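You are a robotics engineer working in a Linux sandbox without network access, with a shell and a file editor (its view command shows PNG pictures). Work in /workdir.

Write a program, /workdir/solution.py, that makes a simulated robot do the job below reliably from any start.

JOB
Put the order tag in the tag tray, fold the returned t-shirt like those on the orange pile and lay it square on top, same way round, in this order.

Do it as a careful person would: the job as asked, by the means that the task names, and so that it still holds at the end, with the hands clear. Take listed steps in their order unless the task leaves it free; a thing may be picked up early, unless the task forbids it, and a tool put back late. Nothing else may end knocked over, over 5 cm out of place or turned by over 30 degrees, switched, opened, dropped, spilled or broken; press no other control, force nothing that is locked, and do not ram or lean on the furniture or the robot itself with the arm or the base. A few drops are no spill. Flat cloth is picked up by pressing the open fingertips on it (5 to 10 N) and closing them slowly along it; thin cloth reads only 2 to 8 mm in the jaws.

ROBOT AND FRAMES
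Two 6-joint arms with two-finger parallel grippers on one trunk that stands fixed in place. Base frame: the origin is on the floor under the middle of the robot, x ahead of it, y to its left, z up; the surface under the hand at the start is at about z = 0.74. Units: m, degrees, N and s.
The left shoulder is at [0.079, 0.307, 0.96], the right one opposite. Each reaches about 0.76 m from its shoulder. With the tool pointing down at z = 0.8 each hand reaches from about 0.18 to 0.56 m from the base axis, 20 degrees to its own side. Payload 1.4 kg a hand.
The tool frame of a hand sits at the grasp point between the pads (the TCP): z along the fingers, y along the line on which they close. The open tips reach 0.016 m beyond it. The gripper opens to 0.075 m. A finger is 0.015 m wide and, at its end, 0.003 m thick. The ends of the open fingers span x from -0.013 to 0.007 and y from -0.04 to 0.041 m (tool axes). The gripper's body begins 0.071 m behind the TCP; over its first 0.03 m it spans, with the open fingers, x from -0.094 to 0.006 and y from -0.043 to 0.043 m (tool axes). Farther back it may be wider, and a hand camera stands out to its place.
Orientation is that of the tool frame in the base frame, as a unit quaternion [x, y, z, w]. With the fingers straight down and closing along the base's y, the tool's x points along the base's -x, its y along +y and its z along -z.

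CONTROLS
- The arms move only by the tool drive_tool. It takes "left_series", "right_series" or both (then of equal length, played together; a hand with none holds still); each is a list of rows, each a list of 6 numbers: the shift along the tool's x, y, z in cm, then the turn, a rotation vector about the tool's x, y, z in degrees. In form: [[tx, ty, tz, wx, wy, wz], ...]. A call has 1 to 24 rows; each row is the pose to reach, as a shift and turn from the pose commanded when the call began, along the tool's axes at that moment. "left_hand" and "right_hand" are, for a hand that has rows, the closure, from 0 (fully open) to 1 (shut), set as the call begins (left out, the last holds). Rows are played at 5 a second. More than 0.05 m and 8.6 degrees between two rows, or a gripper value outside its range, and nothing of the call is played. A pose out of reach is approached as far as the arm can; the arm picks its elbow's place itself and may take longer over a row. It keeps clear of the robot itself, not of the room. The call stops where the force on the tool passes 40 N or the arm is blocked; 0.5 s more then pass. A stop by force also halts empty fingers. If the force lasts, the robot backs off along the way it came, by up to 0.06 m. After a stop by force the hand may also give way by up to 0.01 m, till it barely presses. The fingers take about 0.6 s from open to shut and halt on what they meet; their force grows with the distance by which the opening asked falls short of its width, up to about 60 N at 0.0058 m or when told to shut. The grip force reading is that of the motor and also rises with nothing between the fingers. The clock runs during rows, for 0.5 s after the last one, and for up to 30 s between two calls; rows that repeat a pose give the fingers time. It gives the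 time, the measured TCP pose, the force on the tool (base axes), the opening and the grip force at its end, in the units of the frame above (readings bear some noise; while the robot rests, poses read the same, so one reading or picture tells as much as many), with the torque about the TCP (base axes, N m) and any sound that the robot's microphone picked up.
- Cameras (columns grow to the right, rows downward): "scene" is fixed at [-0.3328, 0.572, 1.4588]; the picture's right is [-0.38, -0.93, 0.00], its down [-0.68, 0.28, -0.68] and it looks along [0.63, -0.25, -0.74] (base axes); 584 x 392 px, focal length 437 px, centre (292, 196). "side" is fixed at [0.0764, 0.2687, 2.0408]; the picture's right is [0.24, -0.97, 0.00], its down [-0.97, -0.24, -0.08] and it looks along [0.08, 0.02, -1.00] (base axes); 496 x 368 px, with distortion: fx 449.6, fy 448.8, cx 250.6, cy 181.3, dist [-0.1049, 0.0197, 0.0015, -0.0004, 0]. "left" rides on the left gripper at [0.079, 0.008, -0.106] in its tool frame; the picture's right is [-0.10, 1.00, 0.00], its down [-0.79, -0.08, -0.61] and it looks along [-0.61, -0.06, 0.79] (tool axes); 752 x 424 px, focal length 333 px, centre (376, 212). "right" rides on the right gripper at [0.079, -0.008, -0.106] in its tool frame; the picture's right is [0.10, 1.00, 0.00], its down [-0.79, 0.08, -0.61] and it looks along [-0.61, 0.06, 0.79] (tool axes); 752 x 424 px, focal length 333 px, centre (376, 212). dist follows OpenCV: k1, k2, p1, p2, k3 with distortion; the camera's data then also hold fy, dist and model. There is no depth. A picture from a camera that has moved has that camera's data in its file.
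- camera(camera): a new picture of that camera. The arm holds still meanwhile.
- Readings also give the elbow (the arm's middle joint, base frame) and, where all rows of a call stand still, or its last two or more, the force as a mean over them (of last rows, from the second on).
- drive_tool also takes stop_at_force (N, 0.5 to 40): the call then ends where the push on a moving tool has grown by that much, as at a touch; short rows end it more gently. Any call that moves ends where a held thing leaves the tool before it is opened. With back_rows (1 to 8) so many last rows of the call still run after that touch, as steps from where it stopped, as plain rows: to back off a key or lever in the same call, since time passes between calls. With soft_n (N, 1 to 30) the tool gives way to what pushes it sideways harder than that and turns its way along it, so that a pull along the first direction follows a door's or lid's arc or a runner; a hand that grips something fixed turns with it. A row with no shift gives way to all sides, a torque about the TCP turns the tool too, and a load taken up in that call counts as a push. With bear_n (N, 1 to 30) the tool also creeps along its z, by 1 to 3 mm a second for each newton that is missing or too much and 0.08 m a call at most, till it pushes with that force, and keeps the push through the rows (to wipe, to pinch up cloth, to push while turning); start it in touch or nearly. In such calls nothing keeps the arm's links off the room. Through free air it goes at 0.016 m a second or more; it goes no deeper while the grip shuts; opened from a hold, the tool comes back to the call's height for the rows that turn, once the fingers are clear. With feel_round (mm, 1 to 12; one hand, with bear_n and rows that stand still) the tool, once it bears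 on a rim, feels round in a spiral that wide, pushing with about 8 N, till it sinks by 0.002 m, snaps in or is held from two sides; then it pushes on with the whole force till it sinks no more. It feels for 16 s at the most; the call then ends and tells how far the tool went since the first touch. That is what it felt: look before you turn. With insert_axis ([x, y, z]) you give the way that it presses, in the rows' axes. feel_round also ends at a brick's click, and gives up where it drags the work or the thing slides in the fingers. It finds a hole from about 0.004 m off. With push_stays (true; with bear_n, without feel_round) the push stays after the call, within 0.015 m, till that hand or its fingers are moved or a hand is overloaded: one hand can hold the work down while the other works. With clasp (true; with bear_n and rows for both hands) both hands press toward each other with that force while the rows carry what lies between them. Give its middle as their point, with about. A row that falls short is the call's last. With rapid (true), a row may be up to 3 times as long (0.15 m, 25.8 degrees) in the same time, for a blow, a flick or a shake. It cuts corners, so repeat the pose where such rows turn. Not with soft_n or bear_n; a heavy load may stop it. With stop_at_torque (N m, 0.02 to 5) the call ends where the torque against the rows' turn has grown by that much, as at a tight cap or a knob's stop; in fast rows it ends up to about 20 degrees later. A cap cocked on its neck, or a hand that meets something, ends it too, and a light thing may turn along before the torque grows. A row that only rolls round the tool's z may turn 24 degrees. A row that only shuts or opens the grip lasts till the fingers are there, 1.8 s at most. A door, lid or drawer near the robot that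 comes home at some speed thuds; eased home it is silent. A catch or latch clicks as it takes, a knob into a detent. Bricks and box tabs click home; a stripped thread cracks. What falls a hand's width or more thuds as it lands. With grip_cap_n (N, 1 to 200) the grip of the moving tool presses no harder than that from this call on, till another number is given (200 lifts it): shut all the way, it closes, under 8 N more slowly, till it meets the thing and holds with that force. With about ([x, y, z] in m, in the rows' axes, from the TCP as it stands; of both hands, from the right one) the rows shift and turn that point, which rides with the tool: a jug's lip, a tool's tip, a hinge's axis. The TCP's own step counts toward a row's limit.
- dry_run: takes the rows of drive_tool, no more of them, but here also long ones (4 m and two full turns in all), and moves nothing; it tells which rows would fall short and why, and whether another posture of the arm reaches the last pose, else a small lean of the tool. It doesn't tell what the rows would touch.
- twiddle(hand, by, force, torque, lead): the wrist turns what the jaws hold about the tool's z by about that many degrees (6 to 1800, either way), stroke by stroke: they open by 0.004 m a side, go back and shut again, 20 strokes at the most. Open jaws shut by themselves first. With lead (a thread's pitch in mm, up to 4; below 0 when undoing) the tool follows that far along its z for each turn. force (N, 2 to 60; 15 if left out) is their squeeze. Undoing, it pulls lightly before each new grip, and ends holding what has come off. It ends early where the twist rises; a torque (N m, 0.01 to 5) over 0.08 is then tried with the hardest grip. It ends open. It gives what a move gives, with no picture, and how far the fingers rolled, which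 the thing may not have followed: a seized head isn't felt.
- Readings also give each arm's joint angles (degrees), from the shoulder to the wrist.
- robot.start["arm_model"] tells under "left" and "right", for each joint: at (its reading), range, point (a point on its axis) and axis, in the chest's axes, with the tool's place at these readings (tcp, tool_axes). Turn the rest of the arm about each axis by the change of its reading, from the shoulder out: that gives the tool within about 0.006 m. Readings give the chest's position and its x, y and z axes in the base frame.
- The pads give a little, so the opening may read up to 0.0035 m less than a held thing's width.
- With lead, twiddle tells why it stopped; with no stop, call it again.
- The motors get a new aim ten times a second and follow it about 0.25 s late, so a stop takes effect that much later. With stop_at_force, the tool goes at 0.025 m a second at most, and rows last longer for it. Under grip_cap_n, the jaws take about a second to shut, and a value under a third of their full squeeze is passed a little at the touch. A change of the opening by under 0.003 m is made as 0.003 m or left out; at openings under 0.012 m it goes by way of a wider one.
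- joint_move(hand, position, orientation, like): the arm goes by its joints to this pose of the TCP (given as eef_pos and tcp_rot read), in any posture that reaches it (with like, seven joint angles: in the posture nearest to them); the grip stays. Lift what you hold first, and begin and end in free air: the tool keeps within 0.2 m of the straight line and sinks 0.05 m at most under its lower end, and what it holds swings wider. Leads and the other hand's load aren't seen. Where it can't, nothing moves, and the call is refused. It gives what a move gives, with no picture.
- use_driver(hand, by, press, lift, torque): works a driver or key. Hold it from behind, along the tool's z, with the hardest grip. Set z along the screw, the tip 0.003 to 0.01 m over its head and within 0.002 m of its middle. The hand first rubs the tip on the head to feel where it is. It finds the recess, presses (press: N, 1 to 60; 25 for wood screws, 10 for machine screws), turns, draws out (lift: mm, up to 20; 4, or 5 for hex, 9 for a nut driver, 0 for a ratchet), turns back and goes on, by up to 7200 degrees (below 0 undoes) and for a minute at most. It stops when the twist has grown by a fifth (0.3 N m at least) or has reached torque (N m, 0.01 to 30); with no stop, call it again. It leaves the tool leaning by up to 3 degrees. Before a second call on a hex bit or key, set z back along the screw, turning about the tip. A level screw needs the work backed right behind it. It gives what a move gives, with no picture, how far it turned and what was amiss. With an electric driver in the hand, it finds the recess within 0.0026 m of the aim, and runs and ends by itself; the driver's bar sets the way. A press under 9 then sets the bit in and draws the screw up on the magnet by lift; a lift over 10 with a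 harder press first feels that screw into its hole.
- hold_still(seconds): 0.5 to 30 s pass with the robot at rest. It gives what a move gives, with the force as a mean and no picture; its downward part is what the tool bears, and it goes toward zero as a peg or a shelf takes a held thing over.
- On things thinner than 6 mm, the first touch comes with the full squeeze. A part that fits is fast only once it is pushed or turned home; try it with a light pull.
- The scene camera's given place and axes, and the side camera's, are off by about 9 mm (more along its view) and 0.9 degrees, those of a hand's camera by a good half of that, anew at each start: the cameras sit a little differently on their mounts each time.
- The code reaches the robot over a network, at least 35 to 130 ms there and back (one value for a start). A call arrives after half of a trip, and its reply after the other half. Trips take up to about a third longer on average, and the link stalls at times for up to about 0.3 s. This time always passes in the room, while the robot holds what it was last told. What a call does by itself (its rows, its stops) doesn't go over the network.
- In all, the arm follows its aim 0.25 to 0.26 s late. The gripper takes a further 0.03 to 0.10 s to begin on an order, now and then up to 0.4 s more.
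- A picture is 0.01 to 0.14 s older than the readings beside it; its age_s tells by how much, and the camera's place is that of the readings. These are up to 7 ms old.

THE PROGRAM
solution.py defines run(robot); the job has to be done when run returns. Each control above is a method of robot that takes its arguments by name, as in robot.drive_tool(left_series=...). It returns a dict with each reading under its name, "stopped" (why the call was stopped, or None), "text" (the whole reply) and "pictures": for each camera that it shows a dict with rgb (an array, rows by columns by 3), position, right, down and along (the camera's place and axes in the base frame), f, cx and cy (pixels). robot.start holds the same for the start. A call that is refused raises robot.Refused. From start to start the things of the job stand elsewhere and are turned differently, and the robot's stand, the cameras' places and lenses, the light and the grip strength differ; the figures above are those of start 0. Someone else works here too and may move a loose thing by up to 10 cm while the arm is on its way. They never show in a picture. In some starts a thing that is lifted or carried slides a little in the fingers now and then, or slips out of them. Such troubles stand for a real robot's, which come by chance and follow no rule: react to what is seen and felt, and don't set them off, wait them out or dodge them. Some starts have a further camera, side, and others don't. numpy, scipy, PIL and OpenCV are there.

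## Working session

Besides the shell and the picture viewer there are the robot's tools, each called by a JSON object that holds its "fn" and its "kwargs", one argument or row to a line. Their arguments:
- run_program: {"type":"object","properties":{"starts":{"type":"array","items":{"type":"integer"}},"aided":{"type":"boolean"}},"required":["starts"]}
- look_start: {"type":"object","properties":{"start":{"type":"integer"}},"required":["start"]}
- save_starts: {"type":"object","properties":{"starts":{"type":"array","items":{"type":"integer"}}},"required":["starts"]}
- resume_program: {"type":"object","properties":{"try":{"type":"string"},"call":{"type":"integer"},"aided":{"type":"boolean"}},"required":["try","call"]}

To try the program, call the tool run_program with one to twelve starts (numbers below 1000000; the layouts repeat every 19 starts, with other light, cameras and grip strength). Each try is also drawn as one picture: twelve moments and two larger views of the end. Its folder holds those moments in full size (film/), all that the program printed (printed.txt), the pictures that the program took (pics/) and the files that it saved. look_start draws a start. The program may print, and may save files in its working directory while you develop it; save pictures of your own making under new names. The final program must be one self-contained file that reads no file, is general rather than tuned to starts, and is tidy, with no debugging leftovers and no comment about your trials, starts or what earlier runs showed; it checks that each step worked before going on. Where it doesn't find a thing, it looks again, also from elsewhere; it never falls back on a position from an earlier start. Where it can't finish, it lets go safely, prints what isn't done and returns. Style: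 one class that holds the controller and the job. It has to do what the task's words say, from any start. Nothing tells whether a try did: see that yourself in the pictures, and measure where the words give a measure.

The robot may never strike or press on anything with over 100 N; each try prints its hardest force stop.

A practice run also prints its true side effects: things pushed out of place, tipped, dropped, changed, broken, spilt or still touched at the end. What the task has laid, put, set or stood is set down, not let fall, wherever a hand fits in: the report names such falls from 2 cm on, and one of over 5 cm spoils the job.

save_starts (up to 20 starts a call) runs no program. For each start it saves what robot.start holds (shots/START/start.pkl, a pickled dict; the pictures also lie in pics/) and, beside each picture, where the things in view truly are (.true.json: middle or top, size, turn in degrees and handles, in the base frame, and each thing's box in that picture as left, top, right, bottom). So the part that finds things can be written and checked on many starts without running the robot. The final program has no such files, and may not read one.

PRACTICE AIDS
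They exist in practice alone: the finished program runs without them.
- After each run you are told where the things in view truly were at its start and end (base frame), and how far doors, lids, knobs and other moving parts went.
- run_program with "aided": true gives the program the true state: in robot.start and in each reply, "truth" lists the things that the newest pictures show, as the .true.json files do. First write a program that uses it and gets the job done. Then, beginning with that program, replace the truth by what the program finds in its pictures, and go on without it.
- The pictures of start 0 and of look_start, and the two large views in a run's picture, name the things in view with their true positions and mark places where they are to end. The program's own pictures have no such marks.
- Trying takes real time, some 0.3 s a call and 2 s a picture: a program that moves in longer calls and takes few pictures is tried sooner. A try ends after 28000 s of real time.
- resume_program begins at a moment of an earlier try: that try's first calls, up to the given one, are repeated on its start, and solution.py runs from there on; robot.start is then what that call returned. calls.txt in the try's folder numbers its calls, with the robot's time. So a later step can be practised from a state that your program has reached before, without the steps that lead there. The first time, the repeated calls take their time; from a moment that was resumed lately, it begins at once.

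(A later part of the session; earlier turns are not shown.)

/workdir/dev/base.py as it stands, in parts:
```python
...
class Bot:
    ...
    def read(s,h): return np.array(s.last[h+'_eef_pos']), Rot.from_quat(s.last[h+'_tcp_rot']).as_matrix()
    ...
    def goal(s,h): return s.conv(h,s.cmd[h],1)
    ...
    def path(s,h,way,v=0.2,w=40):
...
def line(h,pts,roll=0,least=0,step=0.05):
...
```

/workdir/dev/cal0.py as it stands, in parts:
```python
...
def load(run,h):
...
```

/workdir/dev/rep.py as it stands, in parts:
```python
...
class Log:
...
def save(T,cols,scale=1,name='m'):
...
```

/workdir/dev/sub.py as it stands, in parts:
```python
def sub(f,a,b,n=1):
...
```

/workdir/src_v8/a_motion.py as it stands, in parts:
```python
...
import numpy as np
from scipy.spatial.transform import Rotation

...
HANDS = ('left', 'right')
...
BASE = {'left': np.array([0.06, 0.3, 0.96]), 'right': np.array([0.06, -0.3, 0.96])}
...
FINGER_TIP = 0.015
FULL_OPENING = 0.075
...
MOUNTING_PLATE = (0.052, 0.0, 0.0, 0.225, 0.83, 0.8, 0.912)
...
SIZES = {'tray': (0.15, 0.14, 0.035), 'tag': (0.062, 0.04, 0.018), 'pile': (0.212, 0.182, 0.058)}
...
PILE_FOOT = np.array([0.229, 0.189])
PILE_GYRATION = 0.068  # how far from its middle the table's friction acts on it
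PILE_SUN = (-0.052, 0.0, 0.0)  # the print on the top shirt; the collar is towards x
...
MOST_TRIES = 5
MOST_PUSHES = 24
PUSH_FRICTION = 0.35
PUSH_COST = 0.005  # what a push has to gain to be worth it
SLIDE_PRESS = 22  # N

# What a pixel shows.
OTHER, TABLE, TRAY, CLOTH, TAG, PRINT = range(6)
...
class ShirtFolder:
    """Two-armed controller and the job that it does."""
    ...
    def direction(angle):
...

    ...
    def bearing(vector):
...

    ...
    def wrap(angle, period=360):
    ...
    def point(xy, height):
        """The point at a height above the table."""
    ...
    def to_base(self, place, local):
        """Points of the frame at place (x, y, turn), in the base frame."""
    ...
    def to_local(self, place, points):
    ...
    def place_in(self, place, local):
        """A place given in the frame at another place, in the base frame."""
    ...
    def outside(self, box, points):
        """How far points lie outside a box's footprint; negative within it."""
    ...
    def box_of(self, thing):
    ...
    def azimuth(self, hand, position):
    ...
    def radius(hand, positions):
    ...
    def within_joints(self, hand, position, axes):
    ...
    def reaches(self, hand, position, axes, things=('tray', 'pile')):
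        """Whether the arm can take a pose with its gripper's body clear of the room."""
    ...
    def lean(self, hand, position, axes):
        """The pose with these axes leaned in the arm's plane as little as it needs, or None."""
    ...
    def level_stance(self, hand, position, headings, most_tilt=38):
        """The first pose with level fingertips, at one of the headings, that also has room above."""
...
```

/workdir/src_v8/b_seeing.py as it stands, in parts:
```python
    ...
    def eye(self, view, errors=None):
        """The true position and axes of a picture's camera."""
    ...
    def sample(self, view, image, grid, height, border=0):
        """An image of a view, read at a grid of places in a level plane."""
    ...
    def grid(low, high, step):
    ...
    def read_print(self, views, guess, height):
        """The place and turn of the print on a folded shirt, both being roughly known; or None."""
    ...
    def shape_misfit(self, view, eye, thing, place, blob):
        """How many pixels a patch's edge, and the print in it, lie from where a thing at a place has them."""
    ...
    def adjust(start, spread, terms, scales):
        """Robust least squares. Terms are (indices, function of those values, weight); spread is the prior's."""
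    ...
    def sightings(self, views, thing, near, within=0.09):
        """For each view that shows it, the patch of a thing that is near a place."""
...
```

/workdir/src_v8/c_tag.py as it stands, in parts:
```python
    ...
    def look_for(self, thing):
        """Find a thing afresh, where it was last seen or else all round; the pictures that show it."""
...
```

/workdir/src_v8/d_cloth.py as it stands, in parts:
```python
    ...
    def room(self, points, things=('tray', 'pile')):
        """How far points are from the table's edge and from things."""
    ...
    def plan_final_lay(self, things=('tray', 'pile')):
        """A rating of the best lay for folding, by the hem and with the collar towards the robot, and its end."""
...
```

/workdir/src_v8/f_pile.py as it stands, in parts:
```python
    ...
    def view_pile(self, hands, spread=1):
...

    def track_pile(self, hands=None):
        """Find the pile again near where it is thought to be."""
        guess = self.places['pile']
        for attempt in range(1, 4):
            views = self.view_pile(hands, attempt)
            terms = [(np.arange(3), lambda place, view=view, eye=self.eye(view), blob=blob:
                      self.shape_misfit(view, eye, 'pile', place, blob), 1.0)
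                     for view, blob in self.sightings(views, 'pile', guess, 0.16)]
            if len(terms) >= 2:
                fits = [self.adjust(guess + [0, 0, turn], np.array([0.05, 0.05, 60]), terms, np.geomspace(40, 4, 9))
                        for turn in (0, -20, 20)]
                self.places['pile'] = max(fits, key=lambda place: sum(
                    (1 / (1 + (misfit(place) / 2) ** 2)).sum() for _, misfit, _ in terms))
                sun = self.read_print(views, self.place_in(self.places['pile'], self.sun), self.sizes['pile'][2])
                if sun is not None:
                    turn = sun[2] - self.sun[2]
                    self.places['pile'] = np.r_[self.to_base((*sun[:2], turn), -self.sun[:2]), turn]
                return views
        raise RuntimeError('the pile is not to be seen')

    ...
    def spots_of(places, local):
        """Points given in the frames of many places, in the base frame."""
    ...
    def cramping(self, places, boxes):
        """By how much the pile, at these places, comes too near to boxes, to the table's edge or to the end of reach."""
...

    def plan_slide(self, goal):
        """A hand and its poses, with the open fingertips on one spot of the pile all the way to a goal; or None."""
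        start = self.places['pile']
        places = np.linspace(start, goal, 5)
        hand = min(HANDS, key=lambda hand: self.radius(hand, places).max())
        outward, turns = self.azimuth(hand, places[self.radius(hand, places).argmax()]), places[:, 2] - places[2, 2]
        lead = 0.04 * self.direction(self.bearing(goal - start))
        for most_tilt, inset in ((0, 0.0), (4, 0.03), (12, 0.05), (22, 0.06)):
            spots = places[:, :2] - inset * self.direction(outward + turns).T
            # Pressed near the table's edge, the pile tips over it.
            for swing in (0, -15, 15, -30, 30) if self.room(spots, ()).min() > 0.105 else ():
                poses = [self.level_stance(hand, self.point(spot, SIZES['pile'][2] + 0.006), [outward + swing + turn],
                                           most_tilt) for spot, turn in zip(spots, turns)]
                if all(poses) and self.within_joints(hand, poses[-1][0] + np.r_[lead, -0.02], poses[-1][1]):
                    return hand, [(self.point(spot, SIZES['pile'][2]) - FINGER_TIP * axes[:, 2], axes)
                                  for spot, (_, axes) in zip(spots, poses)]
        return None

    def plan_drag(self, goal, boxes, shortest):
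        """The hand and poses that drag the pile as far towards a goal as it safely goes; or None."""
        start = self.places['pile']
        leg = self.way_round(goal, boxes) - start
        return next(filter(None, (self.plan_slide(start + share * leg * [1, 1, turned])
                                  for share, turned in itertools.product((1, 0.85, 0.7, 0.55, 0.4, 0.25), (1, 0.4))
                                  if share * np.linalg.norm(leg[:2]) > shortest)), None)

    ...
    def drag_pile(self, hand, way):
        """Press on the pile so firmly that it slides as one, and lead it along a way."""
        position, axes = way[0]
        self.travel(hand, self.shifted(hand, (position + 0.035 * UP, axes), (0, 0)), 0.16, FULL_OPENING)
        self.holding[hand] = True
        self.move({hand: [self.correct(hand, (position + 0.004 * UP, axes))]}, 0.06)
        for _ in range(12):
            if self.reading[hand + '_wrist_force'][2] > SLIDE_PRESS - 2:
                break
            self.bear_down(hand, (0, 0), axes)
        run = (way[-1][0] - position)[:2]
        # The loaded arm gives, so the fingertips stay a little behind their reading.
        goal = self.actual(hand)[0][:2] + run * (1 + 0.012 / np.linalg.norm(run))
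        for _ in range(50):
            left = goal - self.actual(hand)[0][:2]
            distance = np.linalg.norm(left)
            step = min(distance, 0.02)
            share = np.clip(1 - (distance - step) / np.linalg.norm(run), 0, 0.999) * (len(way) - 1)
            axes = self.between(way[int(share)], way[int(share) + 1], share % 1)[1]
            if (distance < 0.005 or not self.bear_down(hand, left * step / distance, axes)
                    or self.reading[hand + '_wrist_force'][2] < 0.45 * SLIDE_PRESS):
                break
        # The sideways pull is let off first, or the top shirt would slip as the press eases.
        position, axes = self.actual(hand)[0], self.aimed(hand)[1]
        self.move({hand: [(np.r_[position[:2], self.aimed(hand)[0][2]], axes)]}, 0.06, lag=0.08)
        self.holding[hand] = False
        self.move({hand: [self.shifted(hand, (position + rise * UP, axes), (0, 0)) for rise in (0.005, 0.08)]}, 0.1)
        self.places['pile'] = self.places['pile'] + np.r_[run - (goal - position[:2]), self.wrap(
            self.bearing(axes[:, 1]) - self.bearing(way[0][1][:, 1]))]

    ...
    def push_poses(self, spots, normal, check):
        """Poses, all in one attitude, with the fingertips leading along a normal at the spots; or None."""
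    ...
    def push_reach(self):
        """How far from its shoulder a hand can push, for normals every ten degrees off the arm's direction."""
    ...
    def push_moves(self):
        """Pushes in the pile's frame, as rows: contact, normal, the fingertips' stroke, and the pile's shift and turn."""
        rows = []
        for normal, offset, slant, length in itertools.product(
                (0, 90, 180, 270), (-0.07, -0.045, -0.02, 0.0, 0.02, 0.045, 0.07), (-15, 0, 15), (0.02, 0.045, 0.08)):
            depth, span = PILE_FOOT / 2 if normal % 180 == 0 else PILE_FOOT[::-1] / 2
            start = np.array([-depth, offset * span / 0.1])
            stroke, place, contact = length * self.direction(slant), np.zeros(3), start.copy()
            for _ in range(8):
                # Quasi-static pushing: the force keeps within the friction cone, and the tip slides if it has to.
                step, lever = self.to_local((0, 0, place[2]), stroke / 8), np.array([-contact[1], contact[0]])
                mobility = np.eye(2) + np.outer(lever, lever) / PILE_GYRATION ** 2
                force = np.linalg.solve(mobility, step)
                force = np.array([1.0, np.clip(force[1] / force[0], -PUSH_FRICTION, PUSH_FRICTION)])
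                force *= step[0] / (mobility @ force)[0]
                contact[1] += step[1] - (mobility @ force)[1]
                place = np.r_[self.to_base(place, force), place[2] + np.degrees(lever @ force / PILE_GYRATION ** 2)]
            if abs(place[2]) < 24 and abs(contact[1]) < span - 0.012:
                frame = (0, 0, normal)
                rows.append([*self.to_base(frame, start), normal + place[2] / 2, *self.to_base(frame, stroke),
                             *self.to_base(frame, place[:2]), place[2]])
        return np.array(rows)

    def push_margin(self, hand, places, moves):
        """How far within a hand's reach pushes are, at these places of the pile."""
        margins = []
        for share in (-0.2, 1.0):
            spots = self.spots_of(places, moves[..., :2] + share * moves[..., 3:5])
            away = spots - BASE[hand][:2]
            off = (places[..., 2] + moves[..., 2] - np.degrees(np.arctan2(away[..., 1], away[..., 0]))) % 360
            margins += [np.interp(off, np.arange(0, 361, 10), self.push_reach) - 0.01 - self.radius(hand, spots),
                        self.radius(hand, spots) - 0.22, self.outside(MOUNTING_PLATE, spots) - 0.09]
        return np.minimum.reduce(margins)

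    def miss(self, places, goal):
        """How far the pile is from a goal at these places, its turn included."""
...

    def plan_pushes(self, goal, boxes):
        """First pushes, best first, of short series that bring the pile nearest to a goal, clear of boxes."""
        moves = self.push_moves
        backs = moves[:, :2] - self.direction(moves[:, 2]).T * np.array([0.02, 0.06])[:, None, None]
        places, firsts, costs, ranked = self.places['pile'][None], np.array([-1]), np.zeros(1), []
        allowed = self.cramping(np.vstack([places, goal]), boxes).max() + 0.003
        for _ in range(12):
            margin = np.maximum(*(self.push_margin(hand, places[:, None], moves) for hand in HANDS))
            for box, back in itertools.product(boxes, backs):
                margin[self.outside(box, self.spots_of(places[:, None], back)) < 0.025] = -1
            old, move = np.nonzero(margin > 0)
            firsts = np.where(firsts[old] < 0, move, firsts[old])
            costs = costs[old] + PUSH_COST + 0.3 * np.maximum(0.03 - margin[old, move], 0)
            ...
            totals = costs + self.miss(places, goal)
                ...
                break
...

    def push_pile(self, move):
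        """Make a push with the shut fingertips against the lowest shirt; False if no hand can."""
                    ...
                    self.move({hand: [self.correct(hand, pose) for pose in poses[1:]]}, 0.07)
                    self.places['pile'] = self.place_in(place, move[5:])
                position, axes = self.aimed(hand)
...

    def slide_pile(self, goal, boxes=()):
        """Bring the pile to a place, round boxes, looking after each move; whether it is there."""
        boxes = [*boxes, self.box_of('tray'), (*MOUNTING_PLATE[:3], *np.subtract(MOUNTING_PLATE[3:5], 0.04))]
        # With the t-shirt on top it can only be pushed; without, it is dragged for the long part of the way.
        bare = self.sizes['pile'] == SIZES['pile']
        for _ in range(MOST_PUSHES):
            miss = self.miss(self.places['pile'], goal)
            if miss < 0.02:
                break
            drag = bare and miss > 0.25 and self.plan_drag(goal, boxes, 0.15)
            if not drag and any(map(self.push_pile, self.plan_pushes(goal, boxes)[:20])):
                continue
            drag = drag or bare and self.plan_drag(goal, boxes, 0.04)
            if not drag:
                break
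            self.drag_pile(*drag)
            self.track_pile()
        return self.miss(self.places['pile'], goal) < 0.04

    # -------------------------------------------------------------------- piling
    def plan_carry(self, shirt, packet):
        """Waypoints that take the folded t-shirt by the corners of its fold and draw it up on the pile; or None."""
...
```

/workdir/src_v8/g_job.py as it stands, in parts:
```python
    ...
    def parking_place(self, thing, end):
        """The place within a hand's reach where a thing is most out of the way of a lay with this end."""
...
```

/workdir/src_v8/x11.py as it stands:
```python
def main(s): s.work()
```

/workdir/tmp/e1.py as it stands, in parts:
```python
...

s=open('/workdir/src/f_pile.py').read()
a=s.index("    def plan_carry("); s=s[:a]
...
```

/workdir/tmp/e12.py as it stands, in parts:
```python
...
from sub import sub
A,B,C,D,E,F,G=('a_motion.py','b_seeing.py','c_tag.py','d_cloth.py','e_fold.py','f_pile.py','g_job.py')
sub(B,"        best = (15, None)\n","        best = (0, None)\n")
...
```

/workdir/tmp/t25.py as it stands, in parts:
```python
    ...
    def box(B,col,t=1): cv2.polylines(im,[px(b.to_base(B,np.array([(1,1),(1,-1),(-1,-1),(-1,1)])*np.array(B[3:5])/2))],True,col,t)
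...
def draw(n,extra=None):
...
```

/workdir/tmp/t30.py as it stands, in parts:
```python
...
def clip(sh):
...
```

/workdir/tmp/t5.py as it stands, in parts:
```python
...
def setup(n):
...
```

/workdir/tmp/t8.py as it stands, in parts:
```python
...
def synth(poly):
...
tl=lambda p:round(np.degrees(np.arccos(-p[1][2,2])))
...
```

```bash
cd /workdir && OMP_NUM_THREADS=1 python - <<'E'
import numpy as np
np.set_printoptions(precision=0,suppress=True,linewidth=200)
P=np.load('tmp/pushes.npy')
# side, cx, cy, sx, sy, px,py,pt, ax,ay,at, off, r
for r in P[np.argsort(np.abs(P[:,2]))]:
    s=np.sign(r[2]) or 1
    print(int(r[0]),'at',round(1000*r[2]*s),'stroke',1000*r[3:5]*[1,s],'pred',np.r_[1000*r[5:7],r[7]]*[1,s,s],'act',np.r_[1000*r[8:10],r[10]]*[1,s,s],'off',round(r[11]),round(r[12],2))
E
```

```text
90 at 0 stroke [80.  0.] pred [80.  0.  0.] act [87. -9. -5.] off 68 0.28
90 at 0 stroke [ 77. -21.] pred [76. -4. 10.] act [ 83. -13.  -4.] off 53 0.29
90 at 0 stroke [43. 12.] pred [43.  3. -5.] act [46. -3. -6.] off 100 0.48
270 at 0 stroke [ 77. -21.] pred [76. -4. 10.] act [75. -8.  6.] off -131 0.46
270 at 0 stroke [80. -0.] pred [80. -0. -0.] act [79. -4.  1.] off -128 0.43
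270 at 0 stroke [80. -0.] pred [80. -0. -0.] act [80. -9. -7.] off -90 0.36
270 at 0 stroke [ 77. -21.] pred [76. -4. 10.] act [75. -7. 10.] off -120 0.39
270 at 0 stroke [ 77. -21.] pred [76. -4. 10.] act [63. -5. -0.] off -155 0.5
270 at 0 stroke [19.  5.] pred [19.  2. -2.] act [25. 11. -7.] off -104 0.51
0 at 19 stroke [19.  5.] pred [18. -1. -3.] act [11. -1. -2.] off 37 0.37
180 at 19 stroke [ 77. -21.] pred [ 78. -13.   4.] act [-75.   8.  -1.] off 78 0.64
0 at 19 stroke [77. 21.] pred [ 69.  -8. -15.] act [-81.   6. -10.] off -141 0.76
270 at 23 stroke [ 77. -21.] pred [ 78. -19.   1.] act [ 73. -17.   1.] off -130 0.42
270 at 23 stroke [80. -0.] pred [ 75. -15.  -9.] act [ 54. -11. -10.] off -145 0.48
270 at 23 stroke [ 43. -12.] pred [ 44. -11.   0.] act [43. -6. -3.] off -79 0.43
270 at 23 stroke [ 77. -21.] pred [ 78. -19.   1.] act [ 71. -19.  -8.] off -130 0.41
270 at 23 stroke [43. 12.] pred [ 38.  -4. -10.] act [ 29.  -3. -10.] off -157 0.5
270 at 23 stroke [ 77. -21.] pred [ 78. -19.   1.] act [ 76. -17.  -5.] off -96 0.36
270 at 23 stroke [ 77. -21.] pred [ 78. -19.   1.] act [ 77. -11.  -7.] off -101 0.5
270 at 23 stroke [19.  5.] pred [18. -1. -4.] act [14. -2. -4.] off -154 0.43
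270 at 23 stroke [19. -5.] pred [19. -5.  0.] act [17.  0.  0.] off -145 0.54
270 at 23 stroke [ 77. -21.] pred [ 78. -19.   1.] act [ 71. -19.  -3.] off -112 0.37
270 at 23 stroke [ 77. -21.] pred [ 78. -19.   1.] act [ 73. -23. -11.] off -148 0.5
270 at 23 stroke [77. 21.] pred [ 66.  -8. -19.] act [ 74.  -2. -16.] off -72 0.39
270 at 23 stroke [ 77. -21.] pred [ 78. -19.   1.] act [ 76. -23.  -9.] off -147 0.47
270 at 23 stroke [80.  0.] pred [ 75. -15.  -9.] act [85. -1. -6.] off -97 0.38
270 at 23 stroke [ 77. -21.] pred [ 78. -19.   1.] act [ 69. -20. -10.] off -120 0.36
90 at 23 stroke [20. -0.] pred [19. -3. -2.] act [19. -0. -1.] off 57 0.36
90 at 23 stroke [80. -0.] pred [ 75. -15.  -9.] act [79. -7. -7.] off 50 0.34
90 at 23 stroke [ 43. -12.] pred [ 44. -11.   0.] act [49. -1.  4.] off 72 0.35
90 at 23 stroke [80. -0.] pred [ 75. -15.  -9.] act [87. -1. -6.] off 99 0.35
90 at 23 stroke [20. -0.] pred [19. -3. -2.] act [24. -0. -0.] off 60 0.36
90 at 23 stroke [43. 12.] pred [ 38.  -4. -10.] act [ 59. -14. -19.] off 99 0.48
270 at 23 stroke [19.  5.] pred [18. -1. -4.] act [16. -1. -6.] off -109 0.49
270 at 23 stroke [19. -5.] pred [19. -5.  0.] act [19.  1. -3.] off -107 0.54
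270 at 23 stroke [19.  5.] pred [18. -1. -4.] act [15. -1. -5.] off -106 0.49
270 at 23 stroke [ 43. -12.] pred [ 44. -11.   0.] act [43.  1. -5.] off -101 0.52
270 at 23 stroke [19. -5.] pred [19. -5.  0.] act [21.  1. -4.] off -102 0.52
270 at 23 stroke [19.  5.] pred [18. -1. -4.] act [17. -2. -5.] off -101 0.47
90 at 23 stroke [19. -5.] pred [19. -5.  0.] act [22. -3. -7.] off 105 0.47
270 at 23 stroke [ 77. -21.] pred [ 78. -19.   1.] act [78.  0. -3.] off -108 0.52
90 at 23 stroke [43. 12.] pred [ 38.  -4. -10.] act [46. -4. -9.] off 111 0.52
90 at 23 stroke [45. -0.] pred [43. -8. -5.] act [ 43.  -7. -15.] off 99 0.47
270 at 23 stroke [77. 21.] pred [ 66.  -8. -19.] act [ 65.  10. -26.] off -118 0.54
90 at 23 stroke [20.  0.] pred [19. -3. -2.] act [11. -3. -1.] off 103 0.49
270 at 23 stroke [19.  5.] pred [18. -1. -4.] act [15.  5. -7.] off -108 0.5
270 at 23 stroke [19.  5.] pred [18. -1. -4.] act [13.  4. -5.] off -107 0.5
90 at 23 stroke [43. 12.] pred [ 38.  -4. -10.] act [ 41. -11. -12.] off 91 0.31
90 at 23 stroke [ 43. -12.] pred [ 44. -11.   0.] act [ 73. -24. -10.] off 101 0.48
180 at 43 stroke [ 77. -21.] pred [ 75. -27.  -3.] act [-59.  14. -10.] off 74 0.64
270 at 52 stroke [43. 12.] pred [ 30.  -8. -13.] act [ 37.  -3. -16.] off -70 0.48
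270 at 52 stroke [ 77. -21.] pred [ 67. -31. -11.] act [ 62. -29. -16.] off -94 0.38
270 at 52 stroke [80.  0.] pred [ 60. -27. -18.] act [ 63. -12. -21.] off -79 0.48
270 at 52 stroke [43. 12.] pred [ 30.  -8. -13.] act [ 26.  -1. -14.] off -116 0.46
270 at 52 stroke [80.  0.] pred [ 60. -27. -18.] act [ 65.  -4. -22.] off -88 0.5
270 at 52 stroke [ 43. -12.] pred [ 37. -16.  -7.] act [ 38.  -1. -12.] off -101 0.54
270 at 52 stroke [19. -5.] pred [16. -6. -3.] act [10. -0. -4.] off -97 0.56
90 at 52 stroke [19.  5.] pred [14. -4. -5.] act [ 9. -2. -2.] off 105 0.47
270 at 52 stroke [80.  0.] pred [ 60. -27. -18.] act [ 62.  -8. -27.] off -81 0.52
270 at 52 stroke [80.  0.] pred [ 60. -27. -18.] act [ 65. -17. -23.] off -80 0.44
270 at 52 stroke [45. -0.] pred [ 36. -14.  -9.] act [ 31. -12.  -9.] off -88 0.35
270 at 52 stroke [ 43. -12.] pred [ 37. -16.  -7.] act [ 38. -16.  -5.] off -101 0.35
270 at 52 stroke [ 77. -21.] pred [ 67. -31. -11.] act [ 63. -31. -10.] off -124 0.37
270 at 52 stroke [ 43. -12.] pred [ 37. -16.  -7.] act [ 37. -12.  -8.] off -77 0.45
270 at 52 stroke [19. -5.] pred [16. -6. -3.] act [17. -5. -6.] off -100 0.56
0 at 66 stroke [19.  5.] pred [13. -5. -5.] act [ 3. -1. -1.] off -5 0.36
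270 at 80 stroke [19.  5.] pred [10. -4. -6.] act [ 7.  1. -3.] off -104 0.44
270 at 80 stroke [ 77. -21.] pred [ 50. -29. -21.] act [ 45. -11. -25.] off -132 0.51
270 at 80 stroke [19.  5.] pred [10. -4. -6.] act [ 15.   1. -10.] off -93 0.56
270 at 80 stroke [20. -0.] pred [11. -5. -6.] act [ 9. -2. -5.] off -110 0.42
90 at 80 stroke [19. -5.] pred [11. -5. -6.] act [11. -3. -8.] off 106 0.43
270 at 80 stroke [43. 12.] pred [ 21.  -9. -14.] act [ 20.  -0. -16.] off -127 0.48
90 at 80 stroke [19. -5.] pred [11. -5. -6.] act [ 29. -11. -20.] off 103 0.43
270 at 80 stroke [43. 12.] pred [ 21.  -9. -14.] act [ 19.  -0. -14.] off -127 0.49
```

```bash
cd /workdir/dev && OMP_NUM_THREADS=1 python - <<'E'
from rep import *
b=Log('/workdir/runs/036_start48',-1).b
P=np.load('../tmp/pushes.npy'); P=P[P[:,8]>0]
def sim(r,mu,g):
    start=r[1:3]; stroke=r[3:5]; place=np.zeros(3); contact=start.copy()
    for _ in range(8):
        step, lever = b.to_local((0, 0, place[2]), stroke / 8), np.array([-contact[1], contact[0]])
        mob=np.eye(2)+np.outer(lever,lever)/g**2
        f=np.linalg.solve(mob,step); f=np.array([1,np.clip(f[1]/f[0],-mu,mu)]); f*=step[0]/(mob@f)[0]
        contact[1]+=step[1]-(mob@f)[1]
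        place=np.r_[b.to_base(place,f),place[2]+np.degrees(lever@f/g**2)]
    return place
for mu in (0.05,0.1,0.15,0.2,0.25,0.35):
  for g in (0.06,0.068,0.078):
    E=np.array([sim(r,mu,g)-r[8:11] for r in P])*[1000,1000,1]
    print(mu,g,np.sqrt((E**2).mean(0)).round(1),np.median(np.abs(E),0).round(1))
E
```

```text
0.05 0.06 [7.6 7.4 5.4] [3.5 4.9 3.8]
0.05 0.068 [7.3 7.3 4.6] [3.3 4.5 2.7]
0.05 0.078 [7.1 7.4 4.4] [3.4 4.1 2.5]
0.1 0.06 [7.5 7.2 5.1] [3.3 5.2 3.6]
0.1 0.068 [7.2 7.  4.6] [3.4 5.  2.6]
0.1 0.078 [7.1 6.9 4.5] [3.3 4.5 2.2]
0.15 0.06 [7.5 7.4 5. ] [3.5 4.9 2.9]
0.15 0.068 [7.2 7.1 4.7] [3.3 4.3 2.5]
0.15 0.078 [7.1 6.8 4.8] [3.4 3.9 2.4]
0.2 0.06 [7.4 7.6 5. ] [3.3 5.1 3. ]
0.2 0.068 [7.2 7.2 4.9] [3.1 4.8 2.4]
0.2 0.078 [7.2 6.8 5. ] [3.4 4.1 3. ]
0.25 0.06 [7.4 7.9 5.3] [3.  4.8 3.2]
0.25 0.068 [7.2 7.5 5.2] [3.4 4.3 3.1]
0.25 0.078 [7.2 7.1 5.4] [3.7 4.4 3.2]
0.35 0.06 [7.3 8.6 5.3] [3.4 5.1 3.2]
0.35 0.068 [7.2 8.1 5.4] [3.6 4.8 3.2]
0.35 0.078 [7.2 7.5 5.6] [3.7 3.9 3.3]
```

```bash
cd /workdir/dev && python - <<'E'
from sub import sub
import re
f='/workdir/src/f_pile.py'; s=open(f).read()
def cut(name,new):
    global s
    m=re.search(r'    def %s\(.*?(?=\n    def |\n    @|\n    # ---|\Z)'%name,s,re.S); assert m,name
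    s=s[:m.start()]+new.strip('\n')+'\n'+s[m.end():]
cut('track_pile','''
    def fit_pile(self, views, guess):
        """The pile's place near a guess, turned so that the print lies on its proper side; or None."""
        terms = [(np.arange(3), lambda place, view=view, eye=self.eye(view), blob=blob:
                  self.shape_misfit(view, eye, 'pile', place, blob), 1.0)
                 for view, blob in self.sightings(views, 'pile', guess, 0.16)]
        if len(terms) < 2:
            return None
        top = self.grid((-0.09, -0.09), (0.091, 0.091), 0.003)
        for _ in range(2):
            fits = [self.adjust(guess + [0, 0, turn], np.array([0.05, 0.05, 60]), terms, np.geomspace(40, 4, 9))
                    for turn in (0, -20, 20)]
            place = max(fits, key=lambda place: sum((1 / (1 + (misfit(place) / 2) ** 2)).sum() for _, misfit, _ in terms))
            printed = np.vstack([top[self.sample(view, view['labels'], self.to_base(place, top), self.sizes['pile'][2]) == PRINT]
                                 for view in views])
            quarters = round(self.bearing(-printed.mean(axis=0)) / 90) if len(printed) > 200 else 0
            if not quarters:
                break
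            guess = np.r_[place[:2], self.wrap(place[2] + 90 * quarters)]
        return place

    def track_pile(self, hands=None):
        """Find the pile again near where it is thought to be."""
        for attempt in range(1, 4):
            views = self.view_pile(hands, attempt)
            place = self.fit_pile(views, self.places['pile'])
            if place is not None:
                sun = self.read_print(views, self.place_in(place, self.sun), self.sizes['pile'][2])
                if sun is not None:
                    turn = sun[2] - self.sun[2]
                    place = np.r_[self.to_base((*sun[:2], turn), -self.sun[:2]), turn]
                self.places['pile'] = place
                return
        self.look_for('pile')
''')
cut('plan_slide','''
    def plan_slide(self, goal):
        """A hand and its poses, with the open fingertips on one spot of the pile all the way to a goal; or None."""
        start = self.places['pile']
        places = np.linspace(start, goal, 5)
        hand = min(HANDS, key=lambda hand: self.radius(hand, places).max())
        outward, turns = self.azimuth(hand, places[self.radius(hand, places).argmax()]), places[:, 2] - places[2, 2]
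        lead, options = 0.03 * self.direction(self.bearing(goal - start)), []
        for local, swing in itertools.product(self.grid((-0.07, -0.06), (0.071, 0.061), 0.01).reshape(-1, 2), range(-30, 31, 15)):
            spots, headings = self.spots_of(places, local), outward + swing + turns
            # The pull shifts the press ahead; too near the pile's edge, or the table's, that tips the shirts.
            margin = min(-self.outside((*place, *SIZES['pile'][:2]), spot + side * self.direction(heading + 90) + ahead)
                         for place, spot, heading in zip(places[::4], spots[::4], headings[::4])
                         for side in (-SLIDE_OPENING / 2, SLIDE_OPENING / 2) for ahead in (0, lead))
            if margin > 0.028 and self.room(spots, ()).min() > 0.105:
                stretch = max(self.radius(hand, spots).max() - 0.48, 0)
                options.append((stretch - 1.5 * min(margin, 0.045) + 0.1 * np.linalg.norm(local) + 1e-4 * abs(swing), spots, headings))
        for _, spots, headings in sorted(options, key=lambda option: option[0])[:25]:
            poses = [self.level_stance(hand, self.point(spot, SIZES['pile'][2] + 0.006), [heading], 22)
                     for spot, heading in zip(spots, headings)]
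            if all(poses) and self.within_joints(hand, poses[-1][0] + np.r_[lead, -0.02], poses[-1][1]):
                return hand, [(self.point(spot, SIZES['pile'][2]) - FINGER_TIP * axes[:, 2], axes)
                              for spot, (_, axes) in zip(spots, poses)]
        return None
''')
cut('push_margin','''
    def push_margin(self, hand, places, move):
        """How far within a hand's reach a push is, at these places of the pile."""
        margins = []
        for share in (-0.2, 1.0):
            spots = self.spots_of(places, move[:2] + share * move[3:5])
            away = spots - BASE[hand][:2]
            off = (places[..., 2] + move[2] - np.degrees(np.arctan2(away[..., 1], away[..., 0]))) % 360
            margins += [np.interp(off, np.arange(0, 361, 10), self.push_reach) - 0.01 - self.radius(hand, spots),
                        self.radius(hand, spots) - 0.22, self.outside(MOUNTING_PLATE, spots) - 0.09]
        return np.minimum.reduce(margins)

    def push_price(self, places, move, boxes):
        """What a push costs at these places of the pile; without end where the hands lack reach or room for it."""
        behind = [self.spots_of(places, move[:2] - back * self.direction(move[2])) for back in (0.025, 0.06)]
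        margin = np.minimum.reduce([np.maximum(*(self.push_margin(hand, places, move) for hand in HANDS)),
                                    -self.outside(self.table, behind[0]) - 0.012,
                                    *(self.outside(box, spots) - 0.025 for box in boxes for spots in behind)])
        return np.where(margin > 0, PUSH_COST + 2 * np.maximum(0.025 - margin, 0), np.inf)

    def pushed(self, places, move):
        return np.concatenate([self.spots_of(places, move[5:7]), places[..., 2:] + move[7]], axis=-1)
''')
cut('plan_pushes','''
    def push_outlook(self, goal, boxes):
        """A function that tells for places of the pile how far from a goal it will end, the pushes' cost included."""
        start, step = self.places['pile'], np.array([0.015, 0.015, 7.5])
        ends = np.array([start, [*goal[:2], start[2] + self.wrap(goal[2] - start[2])]])
        low, high = ends[1] - step * np.ceil((ends[1] - ends.min(axis=0)) / step + (12, 12, 8)), ends.max(axis=0) + step * (12, 12, 8)
        places = np.stack(np.meshgrid(*map(np.arange, low, high, step), indexing='ij'), axis=-1)
        cramped = 4 * np.maximum(self.cramping(places, boxes) - self.cramping(ends, boxes).max(), 0)
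        outlook, free = self.miss(places, goal) + cramped, cramped < 0.1

        def look_up(places):
            cells = np.c_[places[:, :2], start[2] + self.wrap(places[:, 2] - start[2])] - low
            return ndimage.map_coordinates(outlook, (cells / step).T, order=1, cval=1.0)
        pushes = []
        for move in self.push_moves:
            price = self.push_price(places[free], move, boxes) + cramped[free]
            cells = tuple(index[price < np.inf] for index in np.nonzero(free))
            pushes.append((cells, price[price < np.inf], ((self.pushed(places[cells], move) - low) / step).T))
        for _ in range(8):
            for cells, price, arrivals in pushes:
                outlook[cells] = np.minimum(outlook[cells], price + ndimage.map_coordinates(outlook, arrivals, order=1, cval=1.0))
        return look_up

    def plan_pushes(self, goal, boxes, outlook):
        """The pushes that are better than leaving the pile where it is, best first, with what they come to."""
        place = self.places['pile'][None]
        totals = [self.push_price(place, move, boxes)[0] + outlook(self.pushed(place, move))[0] for move in self.push_moves]
        return [(totals[index], self.push_moves[index]) for index in np.argsort(totals) if totals[index] < self.miss(place[0], goal)]
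''')
cut('slide_pile','''
    def slide_pile(self, goal, boxes=()):
        """Bring the pile to a place, round boxes, looking after each move; whether it is there."""
        boxes = [*boxes, self.box_of('tray'), (*MOUNTING_PLATE[:3], *np.subtract(MOUNTING_PLATE[3:5], 0.04))]
        outlook = self.push_outlook(goal, boxes)
        for _ in range(MOST_PUSHES):
            if self.miss(self.places['pile'], goal) < 0.02:
                break
            pushes = self.plan_pushes(goal, boxes, outlook)
            # It is dragged only where pushes won't do, and never with the t-shirt on top.
            drag = (self.sizes['pile'] == SIZES['pile'] and (not pushes or pushes[0][0] > 0.1)
                    and self.plan_drag(goal, boxes, 0.1 if pushes else 0.04))
            if drag:
                self.drag_pile(*drag)
                self.track_pile()
            elif not any(self.push_pile(move) for _, move in pushes[:20]):
                break
        return self.miss(self.places['pile'], goal) < 0.04
''')
s=s.replace("0.16, FULL_OPENING)\n        self.holding[hand] = True","0.16, SLIDE_OPENING)\n        self.holding[hand] = True")
s=s.replace("(-15, 0, 15), (0.02, 0.045, 0.08)):","(-15, 0), (0.02, 0.045, 0.08)):")
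s=s.replace("""            stroke, place, contact = length * self.direction(slant), np.zeros(3), start.copy()""","""            stroke, place, contact = length * self.direction(slant * np.sign(offset)), np.zeros(3), start.copy()""")
s=s.replace("if abs(place[2]) < 24 and abs(contact[1]) < span - 0.012:","if (offset or not slant) and abs(place[2]) < 26 and abs(contact[1]) < span - 0.012:")
s=s.replace("self.places['pile'] = self.place_in(place, move[5:])","self.places['pile'] = self.pushed(place, move)")
open(f,'w').write(s)
sub('a_motion.py',"from scipy.spatial.transform","from scipy import ndimage\nfrom scipy.spatial.transform")
sub('a_motion.py',"PILE_GYRATION = 0.068","PILE_GYRATION = 0.073")
sub('a_motion.py',"PUSH_FRICTION = 0.35\nPUSH_COST = 0.005","PUSH_FRICTION = 0.15\nPUSH_COST = 0.004")
sub('a_motion.py',"SLIDE_PRESS = 22  # N","SLIDE_PRESS = 22  # N\nSLIDE_OPENING = 0.06")
sub('a_motion.py',"MOST_PUSHES = 24","MOST_PUSHES = 32")
E
cd /workdir && ./mk.sh src/x11.py && cat > tmp/t50.py <<'E'
import sys; sys.path.insert(0,'/workdir/tmp')
from t25 import *
def heap(n):
    return np.array(LY[n]['tr']['returned t-shirt']['centre'][:2])+0.105*b.direction(np.arange(0,360,10)).T
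T=[]; rng=np.random.default_rng(1)
for n in map(int,sys.argv[2:]):
    t=time.time(); setup(n); b.sizes=dict(M.SIZES); im,px,box=draw(n); home=b.places['pile'].copy(); log=[]; col=[(0,0,255)]
    def plan(g):
        r=M.ShirtFolder.plan_slide(b,g)
        if r: b.last=g.copy()
        return r
    def drag(h,way):
        log.append('D%s%d/%d'%(h[0],100*np.linalg.norm((b.last-b.places['pile'])[:2]),max(map(tl,way)))); cv2.line(im,px(b.places['pile'][:2]),px(b.last[:2]),col[0],2); b.places['pile']=b.last+rng.normal(size=3)*[.008,.008,5]; box((*b.last,.229,.189),col[0])
    def push(move):
        place=b.places['pile']; contact,normal=b.to_base(place,move[:2]),place[2]+move[2]
        stroke,back=b.to_base((0,0,place[2]),move[3:5]),-0.03*b.direction(normal)
        for hand in sorted(M.HANDS,key=lambda h:-b.push_margin(h,place,move)):
            poses=b.push_poses([contact+back,contact,contact+1.1*stroke],normal,lambda p,q,r:b.reaches(hand,*p) and b.reaches(hand,*q) and b.reaches(hand,*r,['tray']))
            if poses and b.lean(hand,poses[0][0]+0.09*M.UP,poses[0][1]):
                k=np.sqrt(np.linalg.norm(stroke)/.05)
                b.places['pile']=b.pushed(place,move)+k*rng.normal(size=3)*[.006,.006,4]; log.append(hand[0]+str(round(100*np.linalg.norm(stroke)))); cv2.circle(im,px(b.places['pile'][:2]),2,col[0],-1); return True
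        log.append('x'); return False
    def outlook(*a):
        t=time.time(); o=M.ShirtFolder.push_outlook(b,*a); log.append('[%.3f %ds]'%(o(b.places['pile'][None])[0],time.time()-t)); return o
    b.plan_slide=plan; b.drag_pile=drag; b.track_pile=lambda *a:None; b.push_pile=push; b.push_outlook=outlook
    r=b.plan_final_lay([]); q=b.plan_final_lay(['pile']); cr=r[0]>q[0]+.02
    b.places['tray']=b.parking_place('tray',r[1] if cr else q[1]); box(b.box_of('tray'),(255,0,0))
    if cr:
        H=heap(n); cv2.polylines(im,[px(H)],True,(0,120,255),1); col[0]=(255,0,255)
        log.append('park %s |'%b.slide_pile(b.parking_place('pile',r[1]),[(*(H.max(0)+H.min(0))/2,0.,*np.ptp(H,axis=0)*.5)])); col[0]=(0,0,255)
    end=b.plan_final_lay()[1]; p=np.r_[b.to_base(end,(0.025,0)),end[2]+180]
    pk=np.r_[b.to_base(p,(0.1,0)),end[2],.215,.186]; box(pk,(0,180,0)); ps=synth(b.to_base(pk,np.array([(1,1),(1,-1),(-1,-1),(-1,1)])*[.1075,.093]))
    g=b.place_in(pk,(-.257,0,0)); ok=b.slide_pile(g,[pk]); box((*b.places['pile'],.229,.189),(0,0,120)); log.append('front %s %.3f'%(ok,b.miss(b.places['pile'],g))); w=b.plan_carry(ps,pk); log.append('carry %s |'%(w and [tl(x[-1]) for x in w.values()]))
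    b.sizes['pile']=(.212,.182,.08); col[0]=(0,150,0); ok=b.slide_pile(home); log.append('home %s %.3f'%(ok,b.miss(b.places['pile'],home)))
    print(n,' '.join(log),round(time.time()-t),flush=True); T.append(im)
save(T,5,0.8,sys.argv[1])
E
cd dev && export OMP_NUM_THREADS=1 && (timeout 550 python ../tmp/t50.py m 0 1 2 3 4 5 6 7 8 9 > ../tmp/o1.txt 2>&1 & timeout 550 python ../tmp/t50.py m1 10 11 12 13 14 15 16 17 18 > ../tmp/o2.txt 2>&1; wait); cat ../tmp/o1.txt ../tmp/o2.txt
```

```text
0 [0.075 6s] r8 l8 l8 r8 r8 r8 l8 l8 l8 l8 l8 l2 l4 l8 l8 l8 l2 park True | [0.093 4s] l4 l4 l5 l4 l8 l8 l4 l4 l8 l8 l4 l8 l8 l8 l5 l8 l8 l5 l5 front True 0.007 carry [28, 25] | [0.035 7s] l8 l8 l8 l8 l8 l8 l8 l2 home True 0.011 25
1 [0.049 3s] r8 r8 r8 r8 r8 r8 r4 front True 0.016 carry [26, 20] | [0.042 3s] r8 r8 r5 r2 r8 r8 r8 r8 r8 r8 r8 r4 r8 home True 0.010 10
2 [0.061 3s] r8 r8 r8 x x x r8 x x x x x x r2 x x x x x x x x x x x x x x x x x x x x front False 0.602 carry None | [0.024 4s] x x x x x x x x x x x x x x x x x x x x home False 0.267 13
3 [0.348 5s] Dr34/20 r8 r8 r8 r8 l4 r4 r8 front True 0.017 carry [20, 21] | [0.065 7s] r4 l8 l8 l8 l8 r8 r8 r8 r8 r8 r8 home True 0.017 17
4 [0.070 6s] x x x x r4 x x x x x x r5 x x x x x r2 x x x x x x r2 x x x x x x x r2 x x x x x x x x x x r2 x x x x x x x x x x x r2 x x x x x x x x x x x x x x x x r2 x x x x x x x x x x x x x x x r2 x x x x x x x x x x x x x x x r2 Dr48/16 l4 r4 r8 r4 front True 0.017 carry [20, 20] | [0.038 8s] l8 l8 l8 r8 r8 r8 r8 r4 home True 0.008 21
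5 [0.062 6s] r4 r8 r8 r8 r8 r8 r8 r8 r2 r8 r2 r8 front True 0.013 carry [19, 22] | [0.039 9s] l8 l8 l8 l8 r8 r8 r8 r8 r8 home True 0.020 20
6 [0.055 6s] r8 r8 r8 r8 r8 r8 r2 r4 r8 r4 front True 0.015 carry [24, 28] | [0.039 7s] r8 r8 r8 r8 r8 r8 r8 r2 r2 home True 0.010 19
7 [0.190 5s] l2 l8 r8 l8 r8 l8 r8 Dl30/22 Dl35/20 park True | [0.126 6s] Dl44/10 front True 0.011 carry [28, 22] | [0.037 8s] l8 l8 l8 l8 l8 l8 l8 r2 r2 l4 r2 home True 0.020 54
8 [0.056 4s] r8 r8 r8 r8 r8 r8 r4 r8 r8 l8 l4 r4 front True 0.016 carry [17, 20] | [0.035 5s] l8 l8 l8 l8 r8 r2 l8 r2 home True 0.005 14
9 [0.064 5s] r4 r8 r8 r8 r8 x r5 x x x x x x x x x x x x x x x x x x x x front False 0.691 carry None | [0.029 6s] x x x x x x r2 x x x x x x r2 x x x x x x r2 x x x x x x r2 x x x x x x x r2 x x x x x x x x x r2 x x x x x x x x x r2 x x x r2 x x x x x x x x x r2 x x x x x x x x x x x home False 0.407 18
10 [0.070 6s] r4 r8 r8 r8 x x x x x x x x x x x x x x r2 x x x x x x x x x x x x x x x x x x x x front False 0.537 carry [78, 27] | [0.022 6s] x x x x x x x x x x r2 x x x x x x x x x x x x x x x x x x x x home False 0.222 21
11 [0.184 5s] Dr47/18 r8 r4 r4 front True 0.026 carry [4, 25] | [0.058 6s] l8 l8 l8 l8 r8 r8 r8 r8 r8 home True 0.007 18
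12 [0.074 4s] r8 r8 r4 r8 r8 x x x x x x x x x r5 x x x x x x x x x x x x x x x x x r2 x x x x x x x x x x x x x x x r2 x x x x x x x x x x x x x x x x x x x x front False 0.704 carry None | [0.024 3s] x x x x x x x x x x x x x x x r2 x x x x x x x x x x x x r2 x x x x x x x x x r2 x x x r2 x x x x x x x x x r2 x x x x x x x x x r2 x x x x x x x x x r2 x x x x x x x x x r2 x x x x x x x x r2 home False 0.373 15
13 [0.401 4s] Dr37/22 l8 r8 r8 r2 r8 l4 r8 front True 0.009 carry [22, 4] | [0.040 7s] l8 l8 l8 l8 r8 r8 r8 r2 r4 r2 r4 home True 0.009 17
14 [0.043 5s] r4 r4 r8 r8 r8 r8 r4 r8 l4 r8 r8 l5 l4 l4 r2 r2 r4 front True 0.009 carry [25, 4] | [0.034 5s] l8 l8 l8 l8 r8 r8 home True 0.014 17
15 [0.051 5s] x x x x x x x x x x x r4 x x x x x x x x x x x x r4 x x x x x x x x x x x x r5 x x x x x x x x x x x r2 x x x x x x x x x r2 x x x x x x x x x r2 x x x x x x x x x r2 x x x r2 Dr73/8 front True 0.009 carry [27, 4] | [0.043 6s] l8 l8 l8 r8 r8 r8 r8 r8 home True 0.013 17
16 [0.081 4s] x x x x x x x x r2 x x x r4 x x x x x x x x x x x x r2 x x x x x x x x x x x x x x x x x x r2 x x x x x x x x x x x x x x x x x x x x front False 0.559 carry None | [0.059 3s] x x x x x x x x x x x x x x r2 x x x x x x x x x x x x x x x x r2 x x x x x x x x x x x x x x x x x x x x home False 0.125 17
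17 [0.046 3s] r8 r8 x x x x x x x x x x x x x x x x r2 x x x x x x x x x x x x x x x x x x x x front False 0.517 carry [74, 10] | [0.015 3s] x x x r2 x x x x x x x x x x r2 x x x x x x x x x x x x x x x x x x x x home False 0.173 13
18 [0.580 5s] Dr31/22 r8 r4 l4 r8 r4 r8 front True 0.014 carry [20, 20] | [0.054 7s] l8 l8 l8 l8 r8 r8 r8 r8 r2 home True 0.008 19
```

```bash
cd /workdir/dev && cat > ../tmp/t51.py <<'E'
import sys; sys.path.insert(0,'/workdir/tmp')
from t25 import *
setup(4); b.sizes=dict(M.SIZES); print(b.push_reach[:19].round(2)); del b.places['tray']; b.fixtures=[]
for hgt in (0.058,0.08):
  b.sizes['pile']=(.212,.182,hgt)
  for off in range(0,181,10):
    row=''
    for r in np.arange(0.2,0.71,0.02):
        spot=M.BASE['left'][:2]+(r,0); b.places['pile']=np.r_[spot+(0.1145-.008)*b.direction(off),off]
        j=b.push_poses([spot],off,lambda p:b.within_joints('left',*p))
        k=j and b.push_poses([spot],off,lambda p:b.reaches('left',*p))
        l=k and b.lean('left',k[0][0]+0.09*M.UP,k[0][1])
        row+='#' if l else '+' if k else 'j' if j else '.'
    print('%3d'%off,row)
E
OMP_NUM_THREADS=1 python ../tmp/t51.py
```

```text
[0.7  0.7  0.7  0.7  0.7  0.7  0.7  0.7  0.68 0.65 0.62 0.59 0.55 0.5  0.47 0.46 0.44 0.43 0.43]
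  0 ...#######################
 10 ##########################
 20 ##########################
 30 ##########################
 40 ##########################
 50 ##########################
 60 ##########################
 70 #########################j
 80 ########################j.
 90 #######################j..
100 ######################....
110 ####################......
120 ##################........
130 ################..........
140 ###############...........
150 ##############............
160 #############.............
170 ############..............
180 ############..............
  0 ...#######################
 10 ##########################
 20 ##########################
 30 ##########################
 40 ##########################
 50 ##########################
 60 ##########################
 70 #########################j
 80 ########################j.
 90 #######################j..
100 ######################....
110 ####################......
120 ##################........
130 ################..........
140 ###############...........
150 ##############............
160 #############.............
170 ############..............
180 ############..............
```

```bash
cd /workdir/dev && cat > ../tmp/t52.py <<'E'
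import sys; sys.path.insert(0,'/workdir/tmp')
from t25 import *
for n in (4,15,16,9,2):
  setup(n); b.sizes=dict(M.SIZES); place=b.places['pile']; print(n,b.table,place,b.places['tray']); b.places['tray']=np.array([.4,.6,0])
  fx=b.fixtures
  for move in b.push_moves[::6]:
    if b.push_price(place[None],move,[])[0]>1: continue
    contact,normal=b.to_base(place,move[:2]),place[2]+move[2]
    stroke,back=b.to_base((0,0,place[2]),move[3:5]),-0.03*b.direction(normal)
    R=[]
    for F in (fx,fx[:-1],[]):
        b.fixtures=F; hand='right'
        poses=b.push_poses([contact+back,contact,contact+1.1*stroke],normal,lambda p,q,r:b.reaches(hand,*p) and b.reaches(hand,*q) and b.reaches(hand,*r,['tray']))
        R.append(bool(poses))
    b.fixtures=fx
    if not R[0]: print('  ',R,contact,round(normal),'off',round(b.wrap(normal-b.azimuth('right',contact))),'r',b.radius('right',contact).round(2),'wall',b.outside(fx[-1],contact).round(3))
E
OMP_NUM_THREADS=1 python ../tmp/t52.py
```

```text
4 [ 0.562 -0.072  0.5    0.69   1.305] [  0.552  -0.478 -18.   ] [  0.52   0.24 -90.  ]
   [False, False, False] [ 0.572 -0.584] 78 off 107 r 0.59 wall 0.111
   [False, True, True] [ 0.545 -0.575] 74 off 104 r 0.56 wall 0.12
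   [False, True, True] [ 0.501 -0.561] 71 off 102 r 0.51 wall 0.135
   [False, False, False] [ 0.657 -0.413] 248 off -101 r 0.61 wall 0.281
15 [ 0.52  -0.172 -0.5    0.69   1.305] [  0.409  -0.625 -25.   ] [  0.47   0.19 -90.  ]
   [False, False, False] [ 0.39 -0.72] 67 off 119 r 0.53 wall 0.073
   [False, True, True] [ 0.348 -0.701] 64 off 118 r 0.49 wall 0.092
   [False, True, True] [ 0.322 -0.689] 60 off 116 r 0.47 wall 0.104
   [False, True, True] [ 0.296 -0.677] 58 off 115 r 0.44 wall 0.116
16 [ 0.531  0.012 -6.     0.69   1.305] [ 0.461 -0.491 21.   ] [  0.52   0.24 -90.  ]
   [False, True, True] [ 0.378 -0.594] 24 off 67 r 0.43 wall 0.004
   [False, True, True] [ 0.369 -0.572] 23 off 64 r 0.41 wall 0.025
   [False, True, True] [ 0.361 -0.55 ] 21 off 61 r 0.39 wall 0.046
9 [ 0.61  -0.143  0.     0.69   1.305] [ 0.526 -0.443 24.   ] [  0.57   0.24 -90.  ]
2 [ 0.515 -0.083  0.     0.69   1.305] [ 0.542 -0.374 22.   ] [  0.426   0.266 -46.   ]
```

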